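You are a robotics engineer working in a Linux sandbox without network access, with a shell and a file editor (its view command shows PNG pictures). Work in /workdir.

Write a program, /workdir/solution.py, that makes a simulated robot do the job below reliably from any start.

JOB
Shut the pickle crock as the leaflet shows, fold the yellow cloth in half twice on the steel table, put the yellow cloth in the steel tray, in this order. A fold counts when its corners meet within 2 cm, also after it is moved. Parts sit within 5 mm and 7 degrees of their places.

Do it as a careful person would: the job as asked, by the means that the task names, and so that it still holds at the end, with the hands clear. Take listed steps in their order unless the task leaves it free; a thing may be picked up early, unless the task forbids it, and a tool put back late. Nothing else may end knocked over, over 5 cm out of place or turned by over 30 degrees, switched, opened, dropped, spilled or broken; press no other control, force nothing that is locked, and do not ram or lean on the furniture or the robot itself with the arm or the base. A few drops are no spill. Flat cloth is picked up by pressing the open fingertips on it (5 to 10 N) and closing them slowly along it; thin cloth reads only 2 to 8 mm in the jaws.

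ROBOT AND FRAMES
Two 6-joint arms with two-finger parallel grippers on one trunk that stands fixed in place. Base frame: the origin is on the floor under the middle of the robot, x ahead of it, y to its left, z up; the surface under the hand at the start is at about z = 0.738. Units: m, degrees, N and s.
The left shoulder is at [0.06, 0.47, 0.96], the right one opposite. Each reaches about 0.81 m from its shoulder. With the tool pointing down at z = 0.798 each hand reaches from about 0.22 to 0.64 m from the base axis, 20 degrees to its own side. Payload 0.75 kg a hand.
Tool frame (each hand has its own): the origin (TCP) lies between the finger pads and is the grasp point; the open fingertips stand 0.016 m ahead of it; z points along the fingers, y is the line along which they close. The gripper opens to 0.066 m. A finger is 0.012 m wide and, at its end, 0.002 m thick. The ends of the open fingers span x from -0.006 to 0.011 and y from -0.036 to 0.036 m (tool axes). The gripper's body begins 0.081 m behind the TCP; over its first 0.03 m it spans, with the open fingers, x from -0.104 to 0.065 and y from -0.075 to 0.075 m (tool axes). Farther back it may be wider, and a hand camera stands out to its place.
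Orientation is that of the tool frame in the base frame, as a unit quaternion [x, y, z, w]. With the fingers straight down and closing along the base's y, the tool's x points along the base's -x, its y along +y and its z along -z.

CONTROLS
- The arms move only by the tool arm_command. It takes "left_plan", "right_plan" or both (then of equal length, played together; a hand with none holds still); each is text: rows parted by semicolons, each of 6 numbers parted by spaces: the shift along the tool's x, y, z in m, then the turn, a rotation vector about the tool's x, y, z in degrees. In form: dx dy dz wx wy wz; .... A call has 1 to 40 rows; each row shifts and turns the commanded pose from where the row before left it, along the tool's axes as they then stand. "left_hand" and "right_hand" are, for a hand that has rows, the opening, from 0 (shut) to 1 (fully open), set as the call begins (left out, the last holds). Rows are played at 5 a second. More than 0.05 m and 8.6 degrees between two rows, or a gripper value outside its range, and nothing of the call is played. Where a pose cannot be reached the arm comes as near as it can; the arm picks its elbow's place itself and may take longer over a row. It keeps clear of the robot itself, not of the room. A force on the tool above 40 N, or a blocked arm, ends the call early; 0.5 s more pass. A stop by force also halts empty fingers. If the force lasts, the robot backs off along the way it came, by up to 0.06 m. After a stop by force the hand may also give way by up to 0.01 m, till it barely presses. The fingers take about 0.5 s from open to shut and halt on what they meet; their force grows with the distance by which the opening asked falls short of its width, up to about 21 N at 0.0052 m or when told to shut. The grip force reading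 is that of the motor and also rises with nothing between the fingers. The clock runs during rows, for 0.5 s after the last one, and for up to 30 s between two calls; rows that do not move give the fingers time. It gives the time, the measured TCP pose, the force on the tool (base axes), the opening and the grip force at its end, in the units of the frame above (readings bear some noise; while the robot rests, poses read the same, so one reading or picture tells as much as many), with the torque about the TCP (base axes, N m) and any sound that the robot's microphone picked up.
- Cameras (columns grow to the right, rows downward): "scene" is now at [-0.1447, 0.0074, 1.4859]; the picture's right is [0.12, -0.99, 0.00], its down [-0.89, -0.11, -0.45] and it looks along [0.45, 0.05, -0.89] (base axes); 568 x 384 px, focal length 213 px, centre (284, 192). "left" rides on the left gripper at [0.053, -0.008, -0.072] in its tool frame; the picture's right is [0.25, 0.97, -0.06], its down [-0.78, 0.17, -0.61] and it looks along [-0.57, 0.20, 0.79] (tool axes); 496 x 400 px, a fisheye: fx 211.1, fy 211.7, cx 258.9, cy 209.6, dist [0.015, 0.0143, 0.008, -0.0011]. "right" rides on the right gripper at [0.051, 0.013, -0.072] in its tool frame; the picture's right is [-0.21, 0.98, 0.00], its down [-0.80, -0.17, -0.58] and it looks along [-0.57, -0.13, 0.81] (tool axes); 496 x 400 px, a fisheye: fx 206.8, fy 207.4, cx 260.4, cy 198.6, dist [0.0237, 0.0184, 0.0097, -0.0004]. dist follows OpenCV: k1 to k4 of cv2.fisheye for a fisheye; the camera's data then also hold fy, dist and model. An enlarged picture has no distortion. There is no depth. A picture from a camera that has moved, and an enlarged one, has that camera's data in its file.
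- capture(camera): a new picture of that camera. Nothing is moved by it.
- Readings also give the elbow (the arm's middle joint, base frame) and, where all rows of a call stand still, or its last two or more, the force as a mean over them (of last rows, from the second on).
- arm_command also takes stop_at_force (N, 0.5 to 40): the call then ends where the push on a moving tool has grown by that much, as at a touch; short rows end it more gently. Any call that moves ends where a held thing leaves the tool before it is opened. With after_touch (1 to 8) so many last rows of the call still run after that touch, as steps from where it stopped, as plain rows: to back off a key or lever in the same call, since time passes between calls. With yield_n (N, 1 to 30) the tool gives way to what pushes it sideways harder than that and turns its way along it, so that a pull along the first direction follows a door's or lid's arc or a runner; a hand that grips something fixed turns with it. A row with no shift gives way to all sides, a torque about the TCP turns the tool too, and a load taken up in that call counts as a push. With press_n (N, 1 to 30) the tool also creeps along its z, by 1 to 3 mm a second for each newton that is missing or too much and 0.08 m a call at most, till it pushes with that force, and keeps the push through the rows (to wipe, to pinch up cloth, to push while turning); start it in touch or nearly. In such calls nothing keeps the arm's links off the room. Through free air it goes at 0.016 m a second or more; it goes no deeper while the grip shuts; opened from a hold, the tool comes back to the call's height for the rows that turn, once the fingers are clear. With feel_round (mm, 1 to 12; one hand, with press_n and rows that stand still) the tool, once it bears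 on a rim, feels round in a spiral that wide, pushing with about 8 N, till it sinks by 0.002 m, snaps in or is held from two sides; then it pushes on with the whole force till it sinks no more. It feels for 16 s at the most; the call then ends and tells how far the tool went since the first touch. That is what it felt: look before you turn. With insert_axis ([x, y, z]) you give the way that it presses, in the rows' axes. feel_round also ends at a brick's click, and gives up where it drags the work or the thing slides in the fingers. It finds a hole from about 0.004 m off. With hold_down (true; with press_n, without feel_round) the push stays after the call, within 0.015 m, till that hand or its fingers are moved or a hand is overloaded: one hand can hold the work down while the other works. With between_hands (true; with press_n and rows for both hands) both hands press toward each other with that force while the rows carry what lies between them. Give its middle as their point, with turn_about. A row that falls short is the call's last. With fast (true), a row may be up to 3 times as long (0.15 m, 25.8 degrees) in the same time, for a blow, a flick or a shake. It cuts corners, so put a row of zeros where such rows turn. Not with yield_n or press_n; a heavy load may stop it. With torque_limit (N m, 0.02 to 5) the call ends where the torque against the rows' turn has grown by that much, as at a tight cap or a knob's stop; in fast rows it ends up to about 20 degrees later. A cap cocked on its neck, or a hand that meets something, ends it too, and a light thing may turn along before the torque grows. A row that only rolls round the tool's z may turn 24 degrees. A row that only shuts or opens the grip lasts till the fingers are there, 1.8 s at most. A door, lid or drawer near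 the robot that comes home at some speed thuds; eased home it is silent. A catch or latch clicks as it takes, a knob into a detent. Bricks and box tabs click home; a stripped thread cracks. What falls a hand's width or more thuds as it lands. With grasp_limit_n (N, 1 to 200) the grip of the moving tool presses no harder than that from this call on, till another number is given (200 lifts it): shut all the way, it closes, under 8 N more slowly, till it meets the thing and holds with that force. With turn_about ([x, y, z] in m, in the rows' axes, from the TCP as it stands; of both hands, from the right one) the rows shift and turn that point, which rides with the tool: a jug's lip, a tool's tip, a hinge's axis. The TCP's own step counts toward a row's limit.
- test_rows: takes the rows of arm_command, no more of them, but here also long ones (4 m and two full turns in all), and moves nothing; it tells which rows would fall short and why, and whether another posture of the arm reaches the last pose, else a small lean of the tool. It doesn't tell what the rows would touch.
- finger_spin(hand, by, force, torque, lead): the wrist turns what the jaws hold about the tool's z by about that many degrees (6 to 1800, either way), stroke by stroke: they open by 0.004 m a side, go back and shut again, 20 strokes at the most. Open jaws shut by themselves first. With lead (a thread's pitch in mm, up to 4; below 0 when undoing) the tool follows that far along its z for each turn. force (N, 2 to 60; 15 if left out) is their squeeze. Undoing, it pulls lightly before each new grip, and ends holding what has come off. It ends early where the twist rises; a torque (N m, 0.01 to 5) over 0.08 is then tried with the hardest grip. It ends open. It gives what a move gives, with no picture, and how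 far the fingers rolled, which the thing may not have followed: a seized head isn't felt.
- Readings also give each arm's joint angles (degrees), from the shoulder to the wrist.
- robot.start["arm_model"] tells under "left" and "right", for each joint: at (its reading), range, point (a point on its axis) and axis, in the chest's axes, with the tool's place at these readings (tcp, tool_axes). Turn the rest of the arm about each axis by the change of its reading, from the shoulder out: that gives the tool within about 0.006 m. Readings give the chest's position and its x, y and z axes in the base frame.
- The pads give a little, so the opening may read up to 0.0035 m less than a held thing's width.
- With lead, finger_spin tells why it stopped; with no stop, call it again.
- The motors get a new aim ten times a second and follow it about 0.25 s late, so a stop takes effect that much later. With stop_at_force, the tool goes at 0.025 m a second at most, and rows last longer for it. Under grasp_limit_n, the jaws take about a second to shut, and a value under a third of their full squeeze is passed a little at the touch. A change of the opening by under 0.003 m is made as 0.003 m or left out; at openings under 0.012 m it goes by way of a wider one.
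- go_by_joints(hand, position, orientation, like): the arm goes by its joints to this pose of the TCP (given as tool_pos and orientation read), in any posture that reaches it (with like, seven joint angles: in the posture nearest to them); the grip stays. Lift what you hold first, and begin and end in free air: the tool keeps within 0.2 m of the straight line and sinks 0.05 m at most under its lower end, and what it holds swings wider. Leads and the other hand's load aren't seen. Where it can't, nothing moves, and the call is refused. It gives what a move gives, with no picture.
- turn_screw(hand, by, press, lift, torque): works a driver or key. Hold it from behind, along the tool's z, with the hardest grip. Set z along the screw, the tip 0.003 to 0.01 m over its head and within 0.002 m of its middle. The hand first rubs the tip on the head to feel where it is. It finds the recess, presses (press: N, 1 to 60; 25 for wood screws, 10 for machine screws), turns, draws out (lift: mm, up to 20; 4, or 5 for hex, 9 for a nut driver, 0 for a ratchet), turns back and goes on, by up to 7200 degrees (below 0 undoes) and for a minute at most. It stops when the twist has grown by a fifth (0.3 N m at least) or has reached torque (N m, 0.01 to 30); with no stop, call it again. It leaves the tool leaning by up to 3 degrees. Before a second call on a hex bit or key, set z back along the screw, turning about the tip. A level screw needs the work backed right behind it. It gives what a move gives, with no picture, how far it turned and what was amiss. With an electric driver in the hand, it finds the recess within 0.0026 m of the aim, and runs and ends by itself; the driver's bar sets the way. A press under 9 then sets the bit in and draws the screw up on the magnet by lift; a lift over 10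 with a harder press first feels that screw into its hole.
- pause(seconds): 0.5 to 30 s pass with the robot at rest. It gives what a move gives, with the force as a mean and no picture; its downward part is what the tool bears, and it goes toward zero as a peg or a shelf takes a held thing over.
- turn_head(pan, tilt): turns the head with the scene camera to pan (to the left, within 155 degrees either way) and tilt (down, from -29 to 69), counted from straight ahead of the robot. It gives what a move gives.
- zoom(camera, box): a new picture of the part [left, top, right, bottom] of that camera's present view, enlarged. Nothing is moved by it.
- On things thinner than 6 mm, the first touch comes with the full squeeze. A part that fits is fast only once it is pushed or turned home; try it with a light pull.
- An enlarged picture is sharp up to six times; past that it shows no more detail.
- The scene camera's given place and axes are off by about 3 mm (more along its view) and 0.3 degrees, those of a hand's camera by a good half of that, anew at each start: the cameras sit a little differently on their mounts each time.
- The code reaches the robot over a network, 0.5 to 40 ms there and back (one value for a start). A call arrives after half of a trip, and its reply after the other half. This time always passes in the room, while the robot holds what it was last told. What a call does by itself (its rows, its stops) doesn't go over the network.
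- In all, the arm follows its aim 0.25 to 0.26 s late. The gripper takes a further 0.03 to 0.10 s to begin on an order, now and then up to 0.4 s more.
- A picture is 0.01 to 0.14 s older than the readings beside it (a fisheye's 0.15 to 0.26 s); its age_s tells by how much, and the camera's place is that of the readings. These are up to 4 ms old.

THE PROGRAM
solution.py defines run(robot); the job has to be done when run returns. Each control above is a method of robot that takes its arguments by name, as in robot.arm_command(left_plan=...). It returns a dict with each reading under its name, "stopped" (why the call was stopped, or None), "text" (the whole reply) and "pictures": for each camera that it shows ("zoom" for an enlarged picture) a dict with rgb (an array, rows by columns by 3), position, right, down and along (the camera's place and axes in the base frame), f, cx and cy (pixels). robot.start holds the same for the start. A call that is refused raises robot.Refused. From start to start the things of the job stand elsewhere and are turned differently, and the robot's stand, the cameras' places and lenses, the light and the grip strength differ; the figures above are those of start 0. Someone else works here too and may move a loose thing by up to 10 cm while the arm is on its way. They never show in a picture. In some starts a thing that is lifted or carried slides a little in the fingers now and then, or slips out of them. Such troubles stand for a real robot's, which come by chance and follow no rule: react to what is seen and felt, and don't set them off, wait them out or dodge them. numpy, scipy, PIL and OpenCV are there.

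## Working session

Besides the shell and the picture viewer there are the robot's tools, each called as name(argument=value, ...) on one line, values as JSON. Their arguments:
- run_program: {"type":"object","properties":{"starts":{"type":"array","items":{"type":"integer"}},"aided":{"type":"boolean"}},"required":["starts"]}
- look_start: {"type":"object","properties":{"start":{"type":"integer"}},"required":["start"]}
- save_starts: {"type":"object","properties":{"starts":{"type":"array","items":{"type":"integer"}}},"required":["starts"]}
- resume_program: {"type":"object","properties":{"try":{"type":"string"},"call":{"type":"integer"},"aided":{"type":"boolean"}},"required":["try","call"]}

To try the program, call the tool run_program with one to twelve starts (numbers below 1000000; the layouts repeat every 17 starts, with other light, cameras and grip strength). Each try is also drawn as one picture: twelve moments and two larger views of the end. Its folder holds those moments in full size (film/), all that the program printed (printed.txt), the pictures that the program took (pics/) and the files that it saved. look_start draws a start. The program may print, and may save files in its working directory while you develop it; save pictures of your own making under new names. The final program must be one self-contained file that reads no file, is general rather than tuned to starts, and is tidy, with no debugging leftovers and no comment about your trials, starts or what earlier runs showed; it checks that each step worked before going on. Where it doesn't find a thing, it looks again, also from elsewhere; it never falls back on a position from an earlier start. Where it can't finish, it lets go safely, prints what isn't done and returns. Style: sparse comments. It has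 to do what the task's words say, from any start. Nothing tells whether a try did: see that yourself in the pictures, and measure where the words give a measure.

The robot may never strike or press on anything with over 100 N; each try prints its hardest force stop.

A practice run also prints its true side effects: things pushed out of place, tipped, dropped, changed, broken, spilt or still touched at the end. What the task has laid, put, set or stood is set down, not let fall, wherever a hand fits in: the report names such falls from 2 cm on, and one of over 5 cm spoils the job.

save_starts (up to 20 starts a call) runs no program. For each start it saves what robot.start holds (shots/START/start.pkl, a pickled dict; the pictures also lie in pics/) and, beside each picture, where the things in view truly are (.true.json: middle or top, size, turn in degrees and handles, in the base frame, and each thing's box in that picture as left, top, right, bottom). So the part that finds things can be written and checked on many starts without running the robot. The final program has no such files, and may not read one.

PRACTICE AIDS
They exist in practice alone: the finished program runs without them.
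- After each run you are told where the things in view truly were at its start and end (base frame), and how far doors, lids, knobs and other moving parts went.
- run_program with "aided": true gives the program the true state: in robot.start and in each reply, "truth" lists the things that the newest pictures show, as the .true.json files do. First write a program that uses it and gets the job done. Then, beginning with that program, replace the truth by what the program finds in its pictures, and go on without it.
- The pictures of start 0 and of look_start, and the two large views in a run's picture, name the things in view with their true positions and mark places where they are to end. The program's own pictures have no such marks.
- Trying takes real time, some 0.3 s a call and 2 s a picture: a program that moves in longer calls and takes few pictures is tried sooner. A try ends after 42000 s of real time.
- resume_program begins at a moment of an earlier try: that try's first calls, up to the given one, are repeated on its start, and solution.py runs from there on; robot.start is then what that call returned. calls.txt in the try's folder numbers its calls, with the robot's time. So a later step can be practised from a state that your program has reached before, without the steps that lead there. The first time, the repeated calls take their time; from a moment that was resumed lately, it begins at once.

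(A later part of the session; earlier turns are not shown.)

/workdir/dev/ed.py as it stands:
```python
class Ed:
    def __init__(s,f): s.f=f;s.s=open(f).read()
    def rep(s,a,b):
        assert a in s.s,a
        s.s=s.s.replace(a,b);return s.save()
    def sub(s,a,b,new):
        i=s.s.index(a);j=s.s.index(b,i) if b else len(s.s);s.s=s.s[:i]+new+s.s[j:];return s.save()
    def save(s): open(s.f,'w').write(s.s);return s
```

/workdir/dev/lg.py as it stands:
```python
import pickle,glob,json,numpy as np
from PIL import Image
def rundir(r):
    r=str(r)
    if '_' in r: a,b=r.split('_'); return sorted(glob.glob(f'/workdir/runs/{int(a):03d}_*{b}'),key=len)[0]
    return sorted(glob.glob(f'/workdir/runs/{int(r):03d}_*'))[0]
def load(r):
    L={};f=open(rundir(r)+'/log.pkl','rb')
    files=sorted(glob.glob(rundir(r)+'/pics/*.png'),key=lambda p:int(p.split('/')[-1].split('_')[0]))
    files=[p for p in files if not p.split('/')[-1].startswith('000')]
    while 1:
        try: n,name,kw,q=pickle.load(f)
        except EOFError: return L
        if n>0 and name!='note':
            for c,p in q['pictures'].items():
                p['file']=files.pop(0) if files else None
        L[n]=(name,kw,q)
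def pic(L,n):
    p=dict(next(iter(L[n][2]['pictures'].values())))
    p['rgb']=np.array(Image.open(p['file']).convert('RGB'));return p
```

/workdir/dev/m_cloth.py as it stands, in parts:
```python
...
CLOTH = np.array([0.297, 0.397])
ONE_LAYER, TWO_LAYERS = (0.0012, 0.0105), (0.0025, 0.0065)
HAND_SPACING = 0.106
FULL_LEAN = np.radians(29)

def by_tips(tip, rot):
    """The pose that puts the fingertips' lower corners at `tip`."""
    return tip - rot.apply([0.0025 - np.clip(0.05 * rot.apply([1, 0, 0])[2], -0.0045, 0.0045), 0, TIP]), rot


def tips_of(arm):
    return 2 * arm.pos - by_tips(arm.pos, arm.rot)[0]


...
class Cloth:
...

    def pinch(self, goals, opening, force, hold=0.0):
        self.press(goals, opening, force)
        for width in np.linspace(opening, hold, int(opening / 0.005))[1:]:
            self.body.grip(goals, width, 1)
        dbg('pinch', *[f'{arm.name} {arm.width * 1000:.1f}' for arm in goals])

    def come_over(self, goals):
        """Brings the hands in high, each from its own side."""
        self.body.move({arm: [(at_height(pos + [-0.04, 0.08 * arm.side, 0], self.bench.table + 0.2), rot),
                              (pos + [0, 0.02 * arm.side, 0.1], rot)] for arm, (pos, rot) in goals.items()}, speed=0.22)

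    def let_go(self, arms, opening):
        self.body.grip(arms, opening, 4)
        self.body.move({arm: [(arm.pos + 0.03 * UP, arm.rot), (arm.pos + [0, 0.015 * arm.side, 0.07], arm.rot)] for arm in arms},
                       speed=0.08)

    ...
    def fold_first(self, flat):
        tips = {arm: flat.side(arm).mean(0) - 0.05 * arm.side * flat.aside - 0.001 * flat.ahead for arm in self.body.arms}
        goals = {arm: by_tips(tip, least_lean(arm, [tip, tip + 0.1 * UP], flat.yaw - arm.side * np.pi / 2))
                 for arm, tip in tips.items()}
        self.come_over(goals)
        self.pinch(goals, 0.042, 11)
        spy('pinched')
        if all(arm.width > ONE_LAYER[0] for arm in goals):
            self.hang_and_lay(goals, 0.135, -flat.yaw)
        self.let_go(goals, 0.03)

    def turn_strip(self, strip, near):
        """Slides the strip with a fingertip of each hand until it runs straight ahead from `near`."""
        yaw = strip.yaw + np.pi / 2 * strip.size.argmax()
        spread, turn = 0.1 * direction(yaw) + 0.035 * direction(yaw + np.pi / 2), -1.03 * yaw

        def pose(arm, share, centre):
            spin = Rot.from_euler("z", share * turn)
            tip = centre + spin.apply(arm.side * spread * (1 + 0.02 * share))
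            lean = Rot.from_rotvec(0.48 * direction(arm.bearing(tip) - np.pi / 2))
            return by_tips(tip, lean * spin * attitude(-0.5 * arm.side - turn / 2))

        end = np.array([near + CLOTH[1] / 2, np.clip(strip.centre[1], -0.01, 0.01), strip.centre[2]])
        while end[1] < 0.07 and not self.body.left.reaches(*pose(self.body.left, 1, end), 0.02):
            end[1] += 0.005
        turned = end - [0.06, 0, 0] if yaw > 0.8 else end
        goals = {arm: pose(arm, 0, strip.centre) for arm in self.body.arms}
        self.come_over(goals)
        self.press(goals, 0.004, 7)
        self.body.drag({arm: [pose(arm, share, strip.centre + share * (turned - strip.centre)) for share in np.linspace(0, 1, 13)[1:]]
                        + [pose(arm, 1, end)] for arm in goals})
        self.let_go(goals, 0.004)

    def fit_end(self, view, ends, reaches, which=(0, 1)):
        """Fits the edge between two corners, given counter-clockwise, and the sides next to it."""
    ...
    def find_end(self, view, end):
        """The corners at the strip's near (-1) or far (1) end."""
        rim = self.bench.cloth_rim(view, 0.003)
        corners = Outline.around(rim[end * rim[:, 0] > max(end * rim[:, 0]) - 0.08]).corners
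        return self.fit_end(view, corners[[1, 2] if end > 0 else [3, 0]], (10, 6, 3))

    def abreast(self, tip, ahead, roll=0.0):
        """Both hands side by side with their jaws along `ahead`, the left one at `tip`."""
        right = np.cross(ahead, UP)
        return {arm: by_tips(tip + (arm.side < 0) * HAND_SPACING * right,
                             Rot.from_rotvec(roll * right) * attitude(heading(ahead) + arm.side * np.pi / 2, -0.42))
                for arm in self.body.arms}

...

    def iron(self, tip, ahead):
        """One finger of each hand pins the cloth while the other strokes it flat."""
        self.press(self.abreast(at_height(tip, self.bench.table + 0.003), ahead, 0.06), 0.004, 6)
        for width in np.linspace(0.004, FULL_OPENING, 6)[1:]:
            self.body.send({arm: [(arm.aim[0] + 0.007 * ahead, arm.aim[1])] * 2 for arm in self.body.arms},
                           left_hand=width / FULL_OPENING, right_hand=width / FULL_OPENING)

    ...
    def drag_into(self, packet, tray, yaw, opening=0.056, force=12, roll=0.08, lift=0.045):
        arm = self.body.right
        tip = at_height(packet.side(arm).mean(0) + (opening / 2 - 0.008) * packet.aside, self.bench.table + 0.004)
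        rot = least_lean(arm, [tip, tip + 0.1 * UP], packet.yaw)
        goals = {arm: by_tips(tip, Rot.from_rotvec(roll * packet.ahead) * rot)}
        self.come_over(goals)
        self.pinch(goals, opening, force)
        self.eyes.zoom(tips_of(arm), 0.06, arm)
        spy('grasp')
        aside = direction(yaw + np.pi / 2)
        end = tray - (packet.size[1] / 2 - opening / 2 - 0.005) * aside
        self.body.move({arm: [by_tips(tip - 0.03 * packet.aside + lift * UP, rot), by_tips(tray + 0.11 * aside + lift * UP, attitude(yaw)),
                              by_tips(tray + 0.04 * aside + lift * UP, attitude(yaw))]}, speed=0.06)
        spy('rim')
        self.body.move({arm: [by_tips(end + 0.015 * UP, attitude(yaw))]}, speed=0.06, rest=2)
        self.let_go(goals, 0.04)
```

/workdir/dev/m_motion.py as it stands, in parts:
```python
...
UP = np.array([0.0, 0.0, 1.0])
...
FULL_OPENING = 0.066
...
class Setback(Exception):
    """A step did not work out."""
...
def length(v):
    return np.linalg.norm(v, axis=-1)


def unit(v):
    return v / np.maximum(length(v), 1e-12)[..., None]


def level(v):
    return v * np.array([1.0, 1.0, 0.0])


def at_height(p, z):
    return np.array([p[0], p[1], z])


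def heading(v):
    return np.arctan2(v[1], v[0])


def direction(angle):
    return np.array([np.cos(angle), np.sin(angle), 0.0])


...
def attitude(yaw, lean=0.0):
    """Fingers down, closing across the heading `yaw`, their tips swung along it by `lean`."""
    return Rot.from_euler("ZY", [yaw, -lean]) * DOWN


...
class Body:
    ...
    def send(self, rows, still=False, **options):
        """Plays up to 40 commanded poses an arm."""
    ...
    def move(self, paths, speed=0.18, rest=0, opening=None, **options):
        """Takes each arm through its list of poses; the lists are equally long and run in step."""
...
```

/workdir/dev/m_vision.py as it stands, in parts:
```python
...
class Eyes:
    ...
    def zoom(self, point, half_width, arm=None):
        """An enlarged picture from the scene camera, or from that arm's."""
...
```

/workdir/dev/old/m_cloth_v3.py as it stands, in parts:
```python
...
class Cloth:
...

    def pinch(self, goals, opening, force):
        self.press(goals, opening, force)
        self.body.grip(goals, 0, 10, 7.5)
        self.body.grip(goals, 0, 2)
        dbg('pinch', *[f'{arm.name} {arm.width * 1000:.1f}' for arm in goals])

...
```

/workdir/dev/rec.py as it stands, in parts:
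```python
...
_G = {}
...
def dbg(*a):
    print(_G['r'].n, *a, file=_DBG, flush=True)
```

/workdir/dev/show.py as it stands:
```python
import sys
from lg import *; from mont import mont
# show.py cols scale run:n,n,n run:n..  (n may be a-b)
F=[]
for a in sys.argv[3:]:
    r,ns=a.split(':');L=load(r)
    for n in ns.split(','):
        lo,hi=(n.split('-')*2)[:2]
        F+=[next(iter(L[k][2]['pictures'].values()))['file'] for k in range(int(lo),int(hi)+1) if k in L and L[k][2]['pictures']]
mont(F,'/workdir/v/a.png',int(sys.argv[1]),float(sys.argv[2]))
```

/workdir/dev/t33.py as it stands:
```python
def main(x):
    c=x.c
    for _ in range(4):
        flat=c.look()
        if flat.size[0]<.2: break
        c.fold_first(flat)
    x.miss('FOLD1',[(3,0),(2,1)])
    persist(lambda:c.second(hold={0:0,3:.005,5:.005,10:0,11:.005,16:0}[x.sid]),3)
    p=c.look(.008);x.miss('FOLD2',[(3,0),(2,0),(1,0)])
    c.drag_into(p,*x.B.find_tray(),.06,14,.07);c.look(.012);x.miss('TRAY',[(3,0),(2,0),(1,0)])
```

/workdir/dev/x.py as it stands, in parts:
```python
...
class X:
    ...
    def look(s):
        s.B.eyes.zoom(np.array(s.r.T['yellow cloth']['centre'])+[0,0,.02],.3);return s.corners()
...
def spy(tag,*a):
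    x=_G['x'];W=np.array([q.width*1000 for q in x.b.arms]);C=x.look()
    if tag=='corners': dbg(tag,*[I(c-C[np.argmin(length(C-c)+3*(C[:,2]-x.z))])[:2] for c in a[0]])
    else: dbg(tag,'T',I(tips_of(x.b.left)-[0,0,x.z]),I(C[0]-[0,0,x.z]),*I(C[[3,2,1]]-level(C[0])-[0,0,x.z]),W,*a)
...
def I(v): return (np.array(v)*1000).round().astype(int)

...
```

View /workdir/v/a.png

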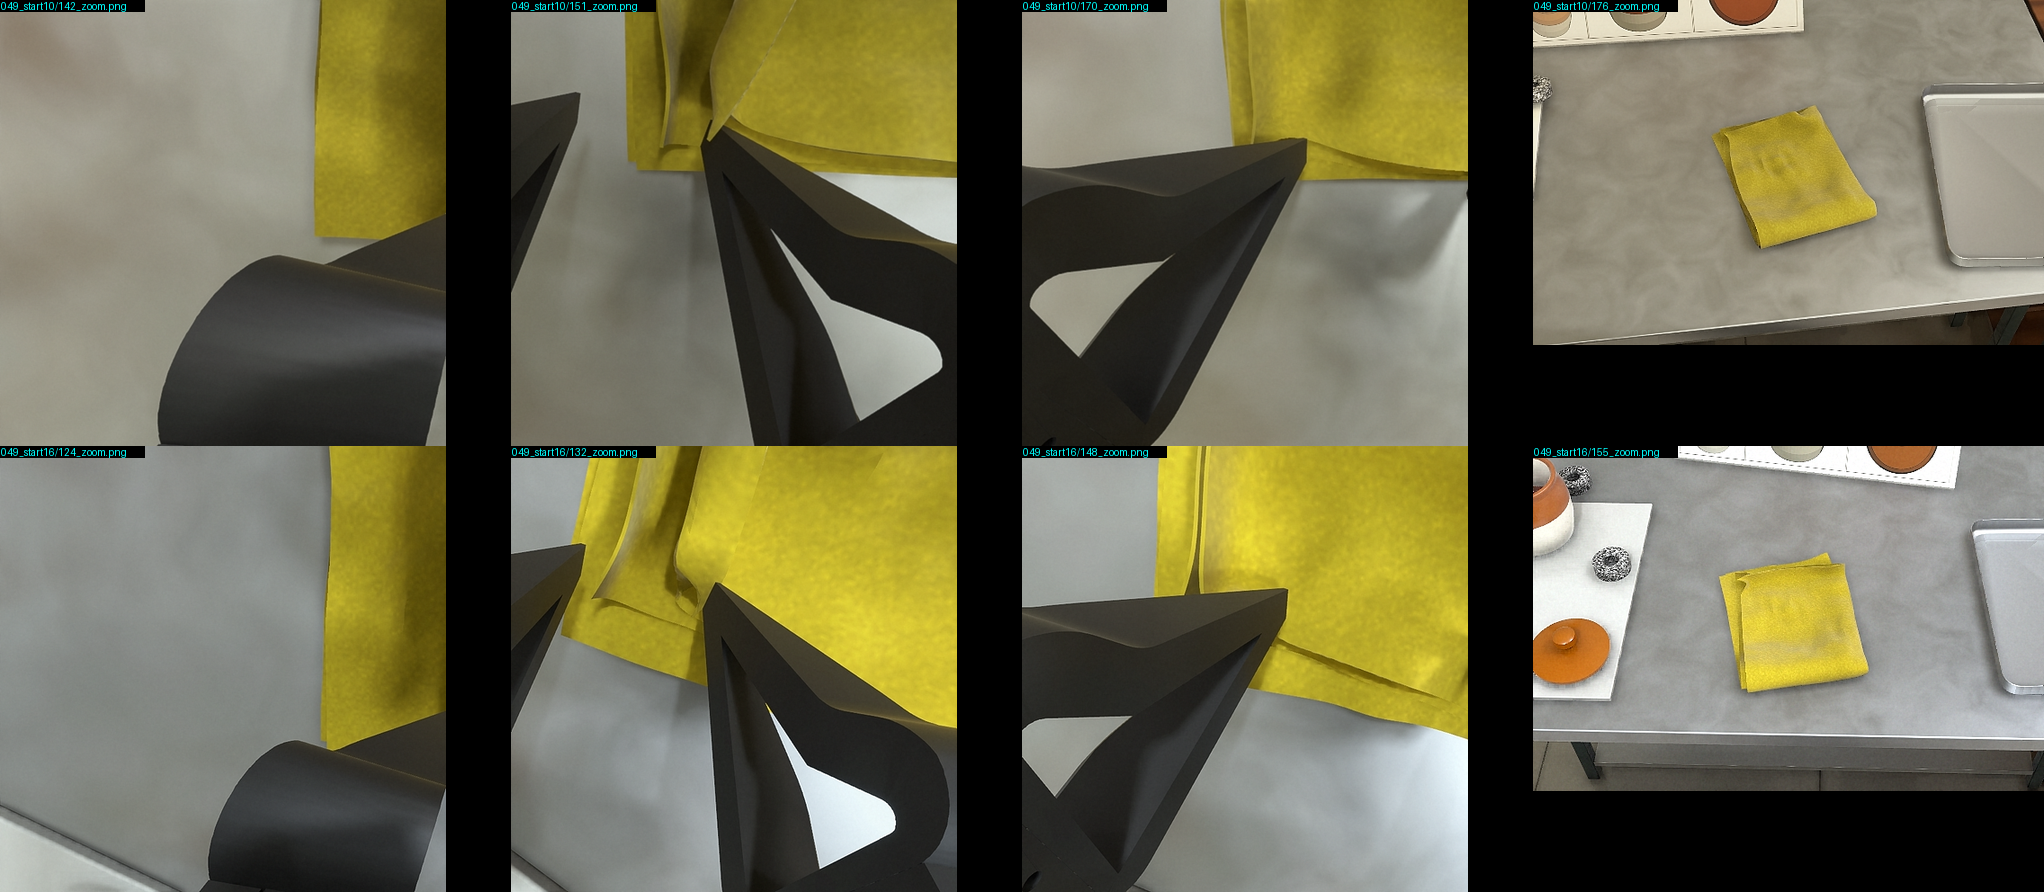

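```bash
cd /workdir/dev; for s in 0 3 5 10 11 16; do grep -h "press\|strip" ../runs/049_start$s/dbg.txt | tr -s ' ' | cut -c1-110 | head -6; echo; done; cat a23.py; python a23.py 49_start10 left 85 113
```

```text
39 press 10 [-1.6 1. -3. ] T-0.05 [-1. -1.5 -1.5] T-0.04
60 strip T [311 580 264] [336 165 3] [-8 -4 1] [ -14 -403 1] [ -22 -396 8] [30.2 30. ]
68 press 5 [-0.3 1.7 -2.3] T-0.10 [-1.6 -3.6 -1.8] T-0.03
76 strip T [312 580 265] [638 36 3] [-5 11 1] [-400 29 1] [-393 36 8] [4.3 3.8]
83 press 4 [-2.8 2.2 -2.9] T-0.02 [-0.3 -2.5 -0.7] T0.05
90 strip T [315 581 263] [642 43 3] [-5 11 1] [-399 26 1] [-392 32 8] [4.3 3.8]

36 press 7 [-1.5 0.9 1.5] T-0.06 [-3. -2.4 -4. ] T0.10
57 strip T [309 580 272] [364 236 2] [4 4 0] [ 8 -393 0] [ 4 -392 6] [29.7 29.7]
67 press 7 [-1.1 2.1 1.5] T0.02 [-2.3 -1. -3.4] T0.01
75 strip T [313 577 273] [693 129 2] [ 3 -4 0] [-389 10 0] [-388 14 5] [3.8 3.8]
94 press 16 [2.4 0.1 4.5] T0.12 [-1.3 -1.7 -4.2] T0.07
126 press 5 [0.9 0.6 3.2] T-0.03 [-0.7 -1.9 -4.7] T0.03

35 press 6 [-3.2 1.9 0.4] T0.02 [-2.1 -1.9 -2.9] T0.09
56 strip T [314 579 252] [325 139 2] [6 4 1] [ -1 -394 1] [ -4 -395 8] [30. 30.]
62 press 3 [-1.2 1.7 0.4] T-0.02 [-2.8 -2. -2.5] T0.01
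70 strip T [316 579 249] [612 79 3] [ 1 -5 1] [-352 5 1] [-353 9 8] [4.2 4.2]
84 press 11 [ 1.6 -0.7 2.2] T0.10 [ 2.5 -0.1 -2.1] T-0.08
99 strip T [314 575 254] [ 259 -529 -126] [ 3 3 -125] [ 1 -88 154] [ 9 -84 160] [4.2 4.9]

35 press 6 [-1.9 0.7 -2.9] T0.07 [-0.7 -2.3 1.5] T0.06
56 strip T [311 581 268] [347 270 2] [4 3 1] [ -8 -395 1] [ -11 -396 8] [29.9 30. ]
66 press 5 [ 0. -2.7 -2.8] T-0.12 [-1.8 -3.3 0.7] T-0.05
74 strip T [311 576 266] [669 99 2] [ 4 -3 1] [-392 3 1] [-393 6 8] [3.8 4.2]
84 press 7 [ 0. 0.2 -5.4] T0.07 [-0.9 0.2 0.5] T0.00
91 strip T [311 573 267] [678 99 2] [ 3 -4 1] [-395 2 1] [-396 4 8] [3.8 4.2]

38 press 9 [-1.6 0.5 -3.5] T0.01 [-1.9 -1.6 0.3] T0.08
59 strip T [310 581 262] [348 169 2] [-6 -6 1] [ -6 -404 1] [ -13 -397 7] [30. 30.]
67 press 5 [-0.5 2.4 -4.7] T-0.11 [-2.5 -2. -0.2] T0.02
75 strip T [319 578 264] [667 64 3] [-6 10 1] [-398 36 1] [-390 42 7] [4. 4.]
83 press 5 [-0.4 2.4 -4.9] T0.10 [-1.8 -2.8 0.6] T0.04
90 strip T [318 580 259] [672 71 3] [-7 10 1] [-400 20 1] [-392 26 7] [4. 4.]

37 press 8 [-3.3 2.2 -3.4] T-0.10 [-2.2 -2.3 -1.9] T0.08
58 strip T [311 579 271] [401 188 2] [11 4 0] [ -4 -394 0] [ -10 -396 7] [29.8 29.9]
66 press 4 [-1.7 1.4 -0.6] T-0.07 [-1.1 -2.5 -2. ] T-0.07
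74 strip T [313 577 263] [723 140 2] [ 5 -11 0] [-391 4 0] [-392 10 7] [3.7 3.9]
89 press 11 [ 2.3 -0.4 2.3] T-0.05 [-1.8 -2.5 -0.1] T0.07
119 press 4 [-0.6 2.3 2.4] T-0.05 [-3.7 -2.2 -0.9] T-0.07

import sys
from lg import *
from scipy.spatial.transform import Rotation as Rot
np.set_printoptions(precision=2,suppress=True)
L=load(sys.argv[1]);h=sys.argv[2]
for n in range(int(sys.argv[3]),int(sys.argv[4])+1):
    nm,k,q=L[n]
    if h+'_tool_pos' in q: print(n,q[h+'_tool_pos'],Rot.from_quat(q[h+'_orientation']).apply([0,0,1]),q[h+'_gripper_width'],[int(a) for a in q[h+'_joint angles']],q[h+'_wrist_force'])
85 [0.5708, 0.0512, 0.7611] [ 0.37 -0.26 -0.89] 0.0038 [40, 61, 0, 50, -3, 40, 10] [-6.6, 5.3, 6.8]
86 [0.5708, 0.0512, 0.7611] [ 0.37 -0.26 -0.89] 0.0038 [40, 61, 0, 50, -3, 40, 10] [-6.5, 6.5, 6.9]
87 [0.5692, 0.065, 0.8147] [ 0.37 -0.24 -0.9 ] 0.0038 [39, 54, 0, 53, -3, 46, 10] [6.5, -6.6, -1.7]
88 [0.3084, 0.5797, 1.024] [-0.02  0.03 -1.  ] 0.0038 [-22, -15, 0, 113, -2, 82, -22] [0.7, -1.1, -2.0]
92 [0.289, 0.114, 0.8492] [ 0.03 -0.37 -0.93] 0.0038 [51, 15, 0, 116, 23, 31, 121] [-2.3, 3.4, 0.7]
93 [0.2905, 0.0954, 0.8026] [ 0.03 -0.38 -0.93] 0.0438 [53, 23, 0, 114, 28, 25, 116] [-2.3, 3.2, 1.7]
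94 [0.2869, 0.0893, 0.7706] [ 0.03 -0.39 -0.92] 0.0438 [53, 28, 0, 114, 36, 20, 107] [0.1, 0.1, 3.0]
95 [0.2882, 0.0918, 0.7713] [ 0.03 -0.39 -0.92] 0.0438 [53, 28, 0, 115, 37, 20, 106] [-0.4, -0.6, 2.2]
96 [0.2851, 0.0933, 0.7696] [ 0.03 -0.39 -0.92] 0.0438 [53, 28, 0, 115, 38, 19, 106] [0.1, -0.3, 0.8]
97 [0.2838, 0.0937, 0.7569] [ 0.   -0.39 -0.92] 0.0437 [53, 30, 0, 115, 42, 20, 101] [-2.0, 2.9, 6.9]
98 [0.2854, 0.0909, 0.7563] [ 0.01 -0.4  -0.91] 0.0438 [53, 30, 0, 115, 44, 19, 98] [0.0, -0.4, 11.8]
99 [0.2856, 0.0908, 0.7564] [ 0.01 -0.4  -0.92] 0.0438 [53, 30, 0, 115, 42, 19, 101] [-1.6, 1.6, 15.0]
100 [0.2858, 0.0908, 0.7564] [ 0.01 -0.4  -0.92] 0.0436 [53, 30, 0, 115, 42, 19, 101] [-2.1, 0.4, 14.7]
101 [0.2865, 0.0903, 0.7563] [ 0.02 -0.4  -0.92] 0.0434 [53, 30, 0, 115, 42, 19, 101] [-1.7, 1.2, 12.3]
102 [0.2867, 0.0902, 0.7562] [ 0.03 -0.4  -0.92] 0.0434 [53, 30, 0, 115, 41, 18, 101] [-1.3, 0.5, 13.6]
103 [0.2873, 0.0897, 0.7562] [ 0.04 -0.4  -0.92] 0.0437 [53, 30, 0, 115, 41, 17, 101] [-0.8, -0.7, 14.9]
104 [0.2873, 0.0897, 0.7562] [ 0.04 -0.4  -0.92] 0.0437 [53, 30, 0, 115, 41, 17, 101] [0.0, 0.6, 13.9]
105 [0.2874, 0.0898, 0.7563] [ 0.04 -0.4  -0.92] 0.038 [53, 30, 0, 115, 42, 17, 101] [0.1, -0.9, 11.5]
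106 [0.2883, 0.0905, 0.7562] [ 0.04 -0.4  -0.92] 0.0315 [53, 30, 0, 115, 42, 17, 101] [2.4, -1.0, 11.9]
107 [0.2889, 0.0909, 0.7565] [ 0.04 -0.4  -0.92] 0.025 [53, 30, 0, 115, 42, 17, 101] [0.3, 0.6, 13.8]
108 [0.2894, 0.0908, 0.7567] [ 0.04 -0.4  -0.92] 0.0196 [53, 30, 0, 115, 42, 17, 101] [-0.5, 0.8, 14.2]
109 [0.2894, 0.0901, 0.757] [ 0.05 -0.4  -0.91] 0.0127 [53, 30, 0, 115, 42, 17, 101] [0.4, 1.0, 5.5]
110 [0.2899, 0.0896, 0.7574] [ 0.05 -0.41 -0.91] 0.0059 [53, 30, 0, 115, 42, 17, 101] [-0.4, 0.2, 2.3]
111 [0.2901, 0.09, 0.7573] [ 0.05 -0.4  -0.91] 0.0032 [53, 30, 0, 115, 41, 17, 102] [-0.7, -0.3, 3.6]
112 [0.2861, 0.0917, 0.8093] [ 0.04 -0.39 -0.92] 0.0031 [53, 22, 0, 115, 28, 24, 116] [0.8, -2.7, -2.8]
```

```bash
cd /workdir/runs; grep "ok 1" /tmp/f1.txt | sed 's/.*start[0-9]* //; s/\] .*//; s/\[//' | python -c "
import sys,numpy as np
A=np.array([eval(l) for l in sys.stdin]);odd=(A[:,0]<1)|(A[:,1]<-1)|(A[:,3]<-3)
print(A[odd].tolist());print(A[~odd].mean(0).round(1),A[~odd].std(0).round(1))"; grep -h "pinched\|hang" 049_start{0,11,5,16}/dbg.txt | tr -s ' '; cd ../dev; python show.py 4 0.8 49_start0:47,50,56,76 49_start5:43,46,52,70
```

```text
[[-3, 1, 3, -1], [0, -1, 7, -4], [-8, -2, 5, -5], [3, -3, 5, 0]]
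[5.5 3.2 3.7 0.6] [2.4 1.3 1.5 1. ]
47 pinched T [435 109 -1] [323 167 1] [235 -13 3] [ 226 -412 1] [ -35 -397 6] [2.2 1.9]
49 hang T [247 109 177] [266 160 70] [ 24 -14 54] [ -23 -399 45] [ -36 -391 44] [2.2 1.9] 0.08000000000000002
46 pinched T [461 113 -2] [347 174 1] [245 -18 1] [ 220 -417 1] [ -41 -396 5] [2. 2.]
48 hang T [262 114 179] [271 169 70] [ 21 -19 48] [ 6 -401 49] [ -19 -395 47] [2. 2.] 0.08000000000000002
43 pinched T [454 94 2] [322 133 1] [261 15 2] [ 276 -384 1] [ 17 -396 6] [1.9 1.9]
45 hang T [249 92 177] [248 136 41] [ 2 2 42] [ -5 -395 49] [ -20 -395 51] [1.9 1.9] 0.08000000000000002
45 pinched T [520 143 -1] [391 194 0] [261 -9 1] [ 242 -408 0] [ -20 -396 6] [1.9 1.9]
47 hang T [325 141 181] [316 186 46] [ 5 0 46] [ 2 -394 46] [ -16 -393 48] [1.8 1.9] 0.08000000000000002
```

View /workdir/v/a.png

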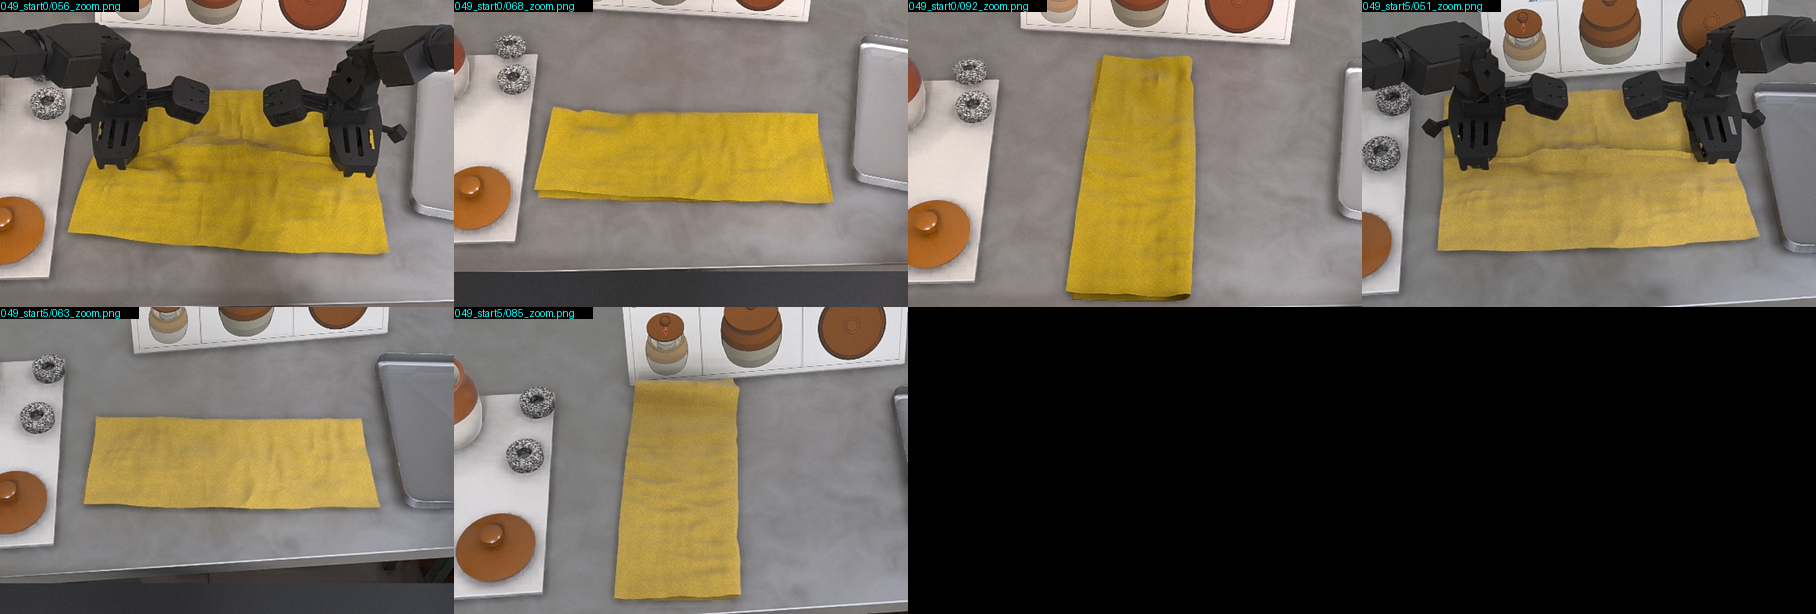

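```bash
cd /workdir/dev; python - <<'E'
from ed import Ed
e=Ed('m_cloth.py')
e.rep("- 0.001 * flat.ahead for arm","+ 0.002 * flat.ahead for arm")
e.rep("HAND_SPACING = 0.106\n","HAND_SPACING, INSET, SIDE_LEAN = 0.106, 0.019, 0.42\n")
e.sub('    def abreast(','    def iron(','''    def abreast(self, tip, ahead, roll=0.0, stretch=0.0):
        """Both hands side by side with their jaws along `ahead`, the left one at `tip`."""
        right = np.cross(ahead, UP)
        return {arm: by_tips(tip + (arm.side < 0) * (HAND_SPACING + stretch) * right,
                             Rot.from_rotvec(roll * right) * attitude(heading(ahead) + arm.side * np.pi / 2, -SIDE_LEAN))
                for arm in self.body.arms}

    def carry(self, tip, ahead, *stations, speed=0.08, **options):
        poses = [self.abreast(at_height(tip + on * ahead, self.bench.table + up), ahead, roll, 0.005) for on, up, roll in stations]
        self.body.move({arm: [pose[arm] for pose in poses] for arm in self.body.arms}, speed, **{"rest": 2, **options})

    def fold_second(self, ends, intake=0.04):
        """Pinches the strip's near end, draws the strip within reach, and lays that end on the far one."""
        arms, left, opening = self.body.arms, self.body.left, intake + 0.004
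        aside = unit(ends[0] - ends[1])
        ahead = np.cross(aside, UP)
        tip = at_height(ends[0] - INSET * aside + (intake - opening / 2) * ahead, self.bench.table)
        goals = self.abreast(tip, ahead)
        self.come_over(goals)
        self.pinch(goals, opening, 12)
        self.body.send({arm: [(arm.aim[0] + k * 0.01 * UP, arm.aim[1]) for k in range(1, 7)] for arm in arms}, still=True)
        if not spy2('lifted') or min(arm.width for arm in arms) < ONE_LAYER[0]:
            self.carry(tip, ahead, (0, 0.015, 0))
            self.let_go(arms, opening)
            raise Setback("the strip's end is not well in the fingers")
        far = np.array([max(self.bench.near_edge + 0.01, 0.32) + CLOTH[1] / 2, (tip[1] + HAND_SPACING / 2) / 2, self.bench.table])
        self.carry(far, direction(0), (-0.26, 0.12, 0), (-0.255, 0.19, 0))
        spy2('drawn')

        ends = self.find_end(self.eyes.zoom(far, 0.25), 1)
        for stations in ([(-0.16, 0.16, 0), (-0.08, 0.1, 0), (-0.025, 0.035, 0)], [(0.005, 0.014, 0.1)]):
            aside = unit(ends[1] - ends[0])
            ahead = np.cross(aside, UP)
            tip = ends[1] - (INSET - 0.006) * aside - intake * ahead
            self.carry(tip, ahead, *stations)
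            if len(stations) > 1:
                ends += self.fit_end(self.eyes.zoom(ends[1], 0.07, left), ends, (30, 12, 5), [1])[1] - ends[1]
                spy('corners', ends[1:])
        spy2('over')
        for width in (0.016, 0.028, 0.04):
            self.carry(tip, ahead, (0.005 + width / 2, 0.016 + width / 8, 0.25), opening=width, rest=0)
        self.carry(tip, ahead, (0.028 + intake, 0.022, 0.3), speed=0.04)
        self.eyes.zoom(ends[1], 0.06, left)
        spy2('swept')
        self.carry(tip, ahead, (0.028 + intake, 0.06, 0.3))
        for k in range(2):
            self.iron(ends[1] - (0.02 if k else INSET - 0.006) * aside - 0.052 * ahead, ahead, 0.02 if k else 0.06)
            self.eyes.zoom(ends[1], 0.06, left)
            self.let_go(arms, FULL_OPENING)
            spy2('ironed')

''')
e.rep("def iron(self, tip, ahead):","def iron(self, tip, ahead, roll):").rep("ahead, 0.06), 0.004, 6)","ahead, roll), 0.004, 6)")
e.rep("def pinch(self, goals, opening, force, hold=0.0):","def pinch(self, goals, opening, force):").rep("np.linspace(opening, hold,","np.linspace(opening, 0,")
e.rep("near + CLOTH[1] / 2, np.clip","near + 0.008 + CLOTH[1] / 2, np.clip")
e.rep("opening / 2 - 0.005) * aside","opening / 2 + 0.015) * aside")
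open('x.py','a').write('''
def spy2(tag):
    x=_G['x'];C=x.look();l,r=x.b.arms;u=unit(level(l.rot.apply([0,1,0])));u*=np.sign(u[0]);A=np.array([u,np.cross(UP,u),UP]).T;T=tips_of(l)
    if tag in('lifted','drawn'): dbg(tag,'sp',I(length(T-tips_of(r))),*I((C[[2,1]]-T)@A),np.array([l.width,r.width])*1000)
    else: o=at_height(C[0],x.z);dbg(tag,round(np.degrees(heading(u))),'T',I((T-o)@A),*I((C[[3,2,1]]-o)@A))
    return length(C[2]-C[1])<.022 and C[2,2]-x.z>.02
''')
Ed('t33.py').rep("    c=x.c\n","    global HAND_SPACING,INSET,SIDE_LEAN\n    c=x.c;HAND_SPACING,INSET,SIDE_LEAN=[(.1,.019,.46),(.088,.032,.5),(.075,.044,.52)][[0,3,4,5,6,7,9,10,11].index(x.sid)%3]\n").sub("lambda:c.second",",3)","c.second")
E
./mk t33.py
```

```text
(no output)
```

run_program(starts=[0,3,4,5,6,7,9,10,11], aided=true)

```text
start 0: the program ran to its end; ended at 391 s after 275 calls; force stops 0; side effects: none; picture: runs/050_start0/film.png
truly, at the start (base frame, m): wooden disc middle [0.398, 0.345, 0.767], turned -89.0 degrees; stone ring middle [0.528, 0.217, 0.755], turned -78.0 degrees; stone ring middle [0.599, 0.233, 0.752], turned -84.0 degrees; crock lid middle [0.32, 0.242, 0.767], turned -89.0 degrees; yellow cloth middle [0.428, -0.04, 0.739], its own corners [[0.29, 0.163, 0.739], [0.27, -0.233, 0.743], [0.568, -0.244, 0.739], [0.584, 0.153, 0.739]], 100% lying open; steel table top [0.585, -0.041, 0.738], turned -89.0 degrees; cloth tray top [0.464, -0.397, 0.742], turned -103.0 degrees; crock work board middle [0.423, 0.291, 0.742], turned -89.0 degrees; pickle crock middle [0.525, 0.335, 0.796], turned -89.0 degrees
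truly, at the end (base frame, m): wooden disc middle [0.398, 0.345, 0.767], turned -89.0 degrees; stone ring middle [0.528, 0.217, 0.755], turned -78.0 degrees; stone ring middle [0.599, 0.233, 0.752], turned -84.0 degrees; crock lid middle [0.32, 0.242, 0.767], turned -89.0 degrees; yellow cloth middle [0.434, -0.403, 0.75], its own corners [[0.536, -0.352, 0.743], [0.544, -0.36, 0.745], [0.537, -0.354, 0.752], [0.541, -0.369, 0.743]], 24% lying open; steel table top [0.585, -0.041, 0.738], turned -89.0 degrees; cloth tray top [0.464, -0.397, 0.742], turned -103.0 degrees; steel tray middle [0.464, -0.397, 0.749], turned -103.0 degrees; pickle crock middle [0.525, 0.335, 0.796], turned -89.0 degrees; crock work board middle [0.423, 0.291, 0.742], turned -89.0 degrees
Trying again: the strip's end is not well in the fingers
Trying again: the strip's end is not well in the fingers

start 3: the program ran to its end; ended at 318 s after 201 calls; force stops 0; side effects: none; picture: runs/050_start3/film.png
truly, at the start (base frame, m): wooden disc middle [0.399, 0.475, 0.763], turned 176.0 degrees; stone ring middle [0.506, 0.306, 0.751], turned -91.0 degrees; stone ring middle [0.57, 0.29, 0.751], turned -165.0 degrees; crock lid middle [0.355, 0.323, 0.763], turned -85.0 degrees; yellow cloth middle [0.515, 0.042, 0.735], its own corners [[0.351, 0.224, 0.735], [0.387, -0.171, 0.739], [0.683, -0.141, 0.735], [0.644, 0.254, 0.736]], 100% lying open; steel table top [0.637, 0.058, 0.735], turned -85.0 degrees; cloth tray top [0.548, -0.275, 0.739], turned -81.0 degrees; crock work board middle [0.454, 0.379, 0.739], turned -85.0 degrees; pickle crock middle [0.553, 0.429, 0.792], turned -85.0 degrees; steel tray middle [0.548, -0.275, 0.746], turned -81.0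 degrees
truly, at the end (base frame, m): wooden disc middle [0.399, 0.475, 0.763], turned 176.0 degrees; stone ring middle [0.506, 0.306, 0.751], turned -91.0 degrees; stone ring middle [0.57, 0.29, 0.751], turned -165.0 degrees; crock lid middle [0.355, 0.323, 0.763], turned -85.0 degrees; yellow cloth middle [0.478, 0.075, 0.737], its own corners [[0.673, 0.143, 0.736], [0.29, 0.131, 0.755], [0.297, 0.134, 0.736], [0.675, 0.142, 0.735]], 48% lying open; steel table top [0.637, 0.058, 0.735], turned -85.0 degrees; cloth tray top [0.548, -0.275, 0.739], turned -81.0 degrees; crock work board middle [0.454, 0.379, 0.739], turned -85.0 degrees; steel tray middle [0.548, -0.275, 0.746], turned -81.0 degrees; pickle crock middle [0.553, 0.429, 0.792], turned -85.0 degrees
Trying again: the strip's end is not well in the fingers
Trying again: the strip's end is not well in the fingers

start 4: the program ran to its end; ended at 57 s after 44 calls; force stops 0; side effects: drying cloth is still touched; picture: runs/050_start4/film.png
truly, at the start (base frame, m): wooden disc middle [0.449, 0.383, 0.765], turned -85.0 degrees; stone ring middle [0.465, 0.249, 0.753], turned 122.0 degrees; stone ring middle [0.652, 0.248, 0.751], turned 105.0 degrees; crock lid middle [0.379, 0.274, 0.765], turned -85.0 degrees; yellow cloth middle [0.555, -0.011, 0.737], its own corners [[0.394, 0.175, 0.737], [0.422, -0.221, 0.741], [0.719, -0.196, 0.737], [0.687, 0.2, 0.737]], 100% lying open; steel table top [0.664, 0.012, 0.736], turned -85.0 degrees; cloth tray top [0.581, -0.352, 0.74], turned -100.0 degrees; crock work board middle [0.478, 0.33, 0.74], turned -85.0 degrees; pickle crock middle [0.576, 0.382, 0.794], turned -85.0 degrees
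truly, at the end (base frame, m): wooden disc middle [0.449, 0.383, 0.765], turned -85.0 degrees; stone ring middle [0.465, 0.249, 0.753], turned 122.0 degrees; stone ring middle [0.652, 0.248, 0.751], turned 105.0 degrees; crock lid middle [0.379, 0.274, 0.765], turned -85.0 degrees; yellow cloth middle [0.547, 0.0, 0.746], its own corners [[0.43, 0.194, 0.737], [0.423, -0.204, 0.741], [0.697, -0.183, 0.737], [0.635, 0.211, 0.737]], 84% lying open; steel table top [0.664, 0.012, 0.736], turned -85.0 degrees; cloth tray top [0.581, -0.352, 0.74], turned -100.0 degrees; steel tray middle [0.581, -0.352, 0.747], turned -100.0 degrees; crock work board middle [0.478, 0.33, 0.74], turned -85.0 degrees; pickle crock middle [0.576, 0.382, 0.794], turned -85.0 degrees; pickle crock leaflet middle [0.874, 0.067, 0.869], turned -80.0 degrees

start 5: the program ran to its end; ended at 253 s after 182 calls; force stops 0; side effects: none; picture: runs/050_start5/film.png
truly, at the start (base frame, m): wooden disc middle [0.353, 0.369, 0.775], turned -75.0 degrees; stone ring middle [0.469, 0.216, 0.763], turned -86.0 degrees; stone ring middle [0.568, 0.213, 0.763], turned -21.0 degrees; crock lid middle [0.326, 0.231, 0.775], turned -86.0 degrees; yellow cloth middle [0.465, -0.062, 0.747], its own corners [[0.312, 0.13, 0.747], [0.324, -0.267, 0.751], [0.622, -0.254, 0.747], [0.606, 0.143, 0.748]], 100% lying open; steel table top [0.605, -0.038, 0.746], turned -86.0 degrees; cloth tray top [0.458, -0.4, 0.75], turned -92.0 degrees; crock work board middle [0.426, 0.285, 0.75], turned -86.0 degrees; pickle crock middle [0.526, 0.334, 0.804], turned -86.0 degrees; pickle crock leaflet middle [0.733, -0.114, 0.879], turned -83.0 degrees
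truly, at the end (base frame, m): wooden disc middle [0.353, 0.369, 0.775], turned -75.0 degrees; stone ring middle [0.469, 0.216, 0.763], turned -86.0 degrees; stone ring middle [0.568, 0.213, 0.763], turned -21.0 degrees; crock lid middle [0.326, 0.231, 0.775], turned -86.0 degrees; yellow cloth middle [0.459, -0.405, 0.758], its own corners [[0.554, -0.337, 0.752], [0.553, -0.341, 0.754], [0.544, -0.344, 0.758], [0.556, -0.34, 0.751]], 24% lying open; steel table top [0.605, -0.038, 0.746], turned -86.0 degrees; cloth tray top [0.458, -0.4, 0.75], turned -92.0 degrees; steel tray middle [0.458, -0.4, 0.757], turned -92.0 degrees; pickle crock middle [0.526, 0.334, 0.804], turned -86.0 degrees; crock work board middle [0.426, 0.285, 0.75], turned -86.0 degrees

start 6: the program ran to its end; ended at 251 s after 180 calls; force stops 0; side effects: none; picture: runs/050_start6/film.png
truly, at the start (base frame, m): wooden disc middle [0.354, 0.387, 0.771], turned -78.0 degrees; stone ring middle [0.524, 0.215, 0.76], turned -93.0 degrees; stone ring middle [0.597, 0.224, 0.76], turned -164.0 degrees; crock lid middle [0.369, 0.231, 0.772], turned -84.0 degrees; yellow cloth middle [0.543, -0.055, 0.744], its own corners [[0.38, 0.129, 0.744], [0.412, -0.267, 0.748], [0.709, -0.239, 0.744], [0.676, 0.15, 0.744]], 100% lying open; steel table top [0.655, -0.031, 0.743], turned -84.0 degrees; cloth tray top [0.577, -0.367, 0.747], turned -89.0 degrees; crock work board middle [0.468, 0.287, 0.747], turned -84.0 degrees; pickle crock middle [0.566, 0.339, 0.801], turned -84.0 degrees
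truly, at the end (base frame, m): wooden disc middle [0.354, 0.387, 0.771], turned -78.0 degrees; stone ring middle [0.524, 0.215, 0.76], turned -93.0 degrees; stone ring middle [0.597, 0.224, 0.76], turned -164.0 degrees; crock lid middle [0.369, 0.231, 0.772], turned -84.0 degrees; yellow cloth middle [0.574, -0.351, 0.752], its own corners [[0.662, -0.271, 0.75], [0.653, -0.271, 0.755], [0.643, -0.279, 0.758], [0.655, -0.264, 0.748]], 24% lying open; steel table top [0.655, -0.031, 0.743], turned -84.0 degrees; cloth tray top [0.577, -0.367, 0.747], turned -89.0 degrees; pickle crock middle [0.566, 0.339, 0.801], turned -84.0 degrees; crock work board middle [0.468, 0.287, 0.747], turned -84.0 degrees; steel tray middle [0.577, -0.367, 0.754], turned -89.0 degrees

start 7: the program ran to its end; ended at 318 s after 224 calls; force stops 1, the hardest at 42 N; side effects: drying cloth on the floor; picture: runs/050_start7/film.png
truly, at the start (base frame, m): wooden disc middle [0.34, 0.374, 0.763], turned -16.0 degrees; stone ring middle [0.484, 0.213, 0.751], turned -84.0 degrees; stone ring middle [0.572, 0.192, 0.751], turned -179.0 degrees; crock lid middle [0.357, 0.229, 0.763], turned -85.0 degrees; yellow cloth middle [0.496, -0.047, 0.736], its own corners [[0.332, 0.136, 0.736], [0.366, -0.259, 0.739], [0.663, -0.231, 0.736], [0.626, 0.165, 0.736]], 100% lying open; steel table top [0.641, -0.035, 0.735], turned -85.0 degrees; cloth tray top [0.502, -0.391, 0.739], turned -77.0 degrees; crock work board middle [0.456, 0.285, 0.739], turned -85.0 degrees; pickle crock middle [0.555, 0.336, 0.792], turned -85.0 degrees
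truly, at the end (base frame, m): wooden disc middle [0.34, 0.374, 0.763], turned -16.0 degrees; stone ring middle [0.484, 0.213, 0.751], turned -84.0 degrees; stone ring middle [0.572, 0.192, 0.751], turned -179.0 degrees; crock lid middle [0.357, 0.229, 0.763], turned -85.0 degrees; yellow cloth middle [0.283, 0.083, 0.008], its own corners [[0.309, 0.122, -0.004], [0.363, 0.123, -0.004], [0.364, 0.162, 0.006], [0.248, 0.094, -0.004]], 20% lying open; steel table top [0.641, -0.035, 0.735], turned -85.0 degrees; cloth tray top [0.502, -0.391, 0.739], turned -77.0 degrees; pickle crock middle [0.555, 0.336, 0.792], turned -85.0 degrees; steel tray middle [0.502, -0.391, 0.746], turned -77.0 degrees; crock work board middle [0.456, 0.285, 0.739], turned -85.0 degrees
Trying again: a pose is out of reach
Trying again: stopped in row 2 (left hand): the force on the tool passed its limit at 42 N (the readings are from after the stop); the commanded pose is now the measured one

start 9: the program ran to its end; ended at 274 s after 183 calls; force stops 0; side effects: none; picture: runs/050_start9/film.png
truly, at the start (base frame, m): wooden disc middle [0.426, 0.297, 0.767], turned -110.0 degrees; stone ring middle [0.441, 0.129, 0.755], turned -9.0 degrees; stone ring middle [0.627, 0.124, 0.751], turned 57.0 degrees; crock lid middle [0.338, 0.17, 0.767], turned -95.0 degrees; yellow cloth middle [0.425, -0.126, 0.739], its own corners [[0.296, 0.083, 0.739], [0.258, -0.312, 0.743], [0.555, -0.337, 0.739], [0.59, 0.059, 0.74]], 100% lying open; steel table top [0.569, -0.141, 0.738], turned -95.0 degrees; cloth tray top [0.423, -0.456, 0.742], turned -94.0 degrees; crock work board middle [0.446, 0.207, 0.742], turned -95.0 degrees; pickle crock middle [0.552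, 0.239, 0.796], turned -95.0 degrees; steel tray middle [0.423, -0.456, 0.749], turned -94.0 degrees; pickle crock leaflet middle [0.761, -0.095, 0.871], turned -95.0 degrees
truly, at the end (base frame, m): wooden disc middle [0.426, 0.297, 0.767], turned -110.0 degrees; stone ring middle [0.441, 0.129, 0.755], turned -9.0 degrees; stone ring middle [0.627, 0.124, 0.751], turned 57.0 degrees; crock lid middle [0.338, 0.17, 0.767], turned -95.0 degrees; yellow cloth middle [0.403, -0.461, 0.747], its own corners [[0.495, -0.394, 0.745], [0.499, -0.394, 0.752], [0.489, -0.406, 0.754], [0.496, -0.393, 0.743]], 24% lying open; steel table top [0.569, -0.141, 0.738], turned -95.0 degrees; cloth tray top [0.423, -0.456, 0.742], turned -94.0 degrees; steel tray middle [0.423, -0.456, 0.749], turned -94.0 degrees

start 10: the program ran to its end; ended at 249 s after 178 calls; force stops 0; side effects: none; picture: runs/050_start10/film.png
truly, at the start (base frame, m): wooden disc middle [0.352, 0.491, 0.768], turned -148.0 degrees; stone ring middle [0.457, 0.341, 0.756], turned -83.0 degrees; stone ring middle [0.591, 0.335, 0.755], turned -127.0 degrees; crock lid middle [0.313, 0.35, 0.768], turned -83.0 degrees; yellow cloth middle [0.447, 0.067, 0.74], its own corners [[0.281, 0.248, 0.74], [0.319, -0.146, 0.744], [0.615, -0.114, 0.74], [0.574, 0.281, 0.741]], 100% lying open; steel table top [0.603, 0.094, 0.74], turned -83.0 degrees; cloth tray top [0.457, -0.294, 0.743], turned -89.0 degrees; pickle crock middle [0.508, 0.462, 0.797], turned -83.0 degrees; crock work board middle [0.411, 0.408, 0.743], turned -83.0 degrees; steel tray middle [0.457, -0.294, 0.75], turned -89.0 degrees
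truly, at the end (base frame, m): wooden disc middle [0.352, 0.491, 0.768], turned -148.0 degrees; stone ring middle [0.457, 0.341, 0.756], turned -83.0 degrees; stone ring middle [0.591, 0.335, 0.755], turned -127.0 degrees; crock lid middle [0.313, 0.35, 0.768], turned -83.0 degrees; yellow cloth middle [0.439, -0.28, 0.753], its own corners [[0.531, -0.208, 0.742], [0.525, -0.214, 0.751], [0.517, -0.212, 0.754], [0.534, -0.21, 0.74]], 23% lying open; steel table top [0.603, 0.094, 0.74], turned -83.0 degrees; cloth tray top [0.47, -0.427, 0.743], turned -88.0 degrees; pickle crock middle [0.508, 0.462, 0.797], turned -83.0 degrees; crock work board middle [0.411, 0.408, 0.743], turned -83.0 degrees; steel tray middle [0.47, -0.427, 0.75], turned -88.0 degrees

start 11: the program ran to its end; ended at 324 s after 200 calls; force stops 0; side effects: none; picture: runs/050_start11/film.png
truly, at the start (base frame, m): wooden disc middle [0.419, 0.402, 0.776], turned -52.0 degrees; stone ring middle [0.464, 0.201, 0.764], turned -52.0 degrees; stone ring middle [0.698, 0.21, 0.756], turned 47.0 degrees; crock lid middle [0.37, 0.258, 0.776], turned -94.0 degrees; yellow cloth middle [0.448, -0.043, 0.749], its own corners [[0.315, 0.163, 0.749], [0.285, -0.232, 0.752], [0.582, -0.251, 0.749], [0.609, 0.146, 0.749]], 100% lying open; steel table top [0.607, -0.048, 0.748], turned -94.0 degrees; cloth tray top [0.466, -0.378, 0.752], turned -105.0 degrees; steel tray middle [0.466, -0.378, 0.759], turned -105.0 degrees; crock work board middle [0.477, 0.297, 0.752], turned -94.0 degrees
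truly, at the end (base frame, m): wooden disc middle [0.419, 0.402, 0.776], turned -52.0 degrees; stone ring middle [0.464, 0.201, 0.764], turned -52.0 degrees; stone ring middle [0.698, 0.21, 0.756], turned 47.0 degrees; crock lid middle [0.37, 0.258, 0.776], turned -94.0 degrees; yellow cloth middle [0.449, 0.016, 0.75], its own corners [[0.65, 0.075, 0.75], [0.259, 0.092, 0.764], [0.258, 0.083, 0.751], [0.645, 0.084, 0.749]], 50% lying open; steel table top [0.607, -0.048, 0.748], turned -94.0 degrees; cloth tray top [0.466, -0.378, 0.752], turned -105.0 degrees; crock work board middle [0.477, 0.297, 0.752], turned -94.0 degrees; steel tray middle [0.466, -0.378, 0.759], turned -105.0 degrees; pickle crock middle [0.583, 0.332, 0.805], turned -94.0 degrees
Trying again: the strip's end is not well in the fingers
Trying again: the strip's end is not well in the fingers
```

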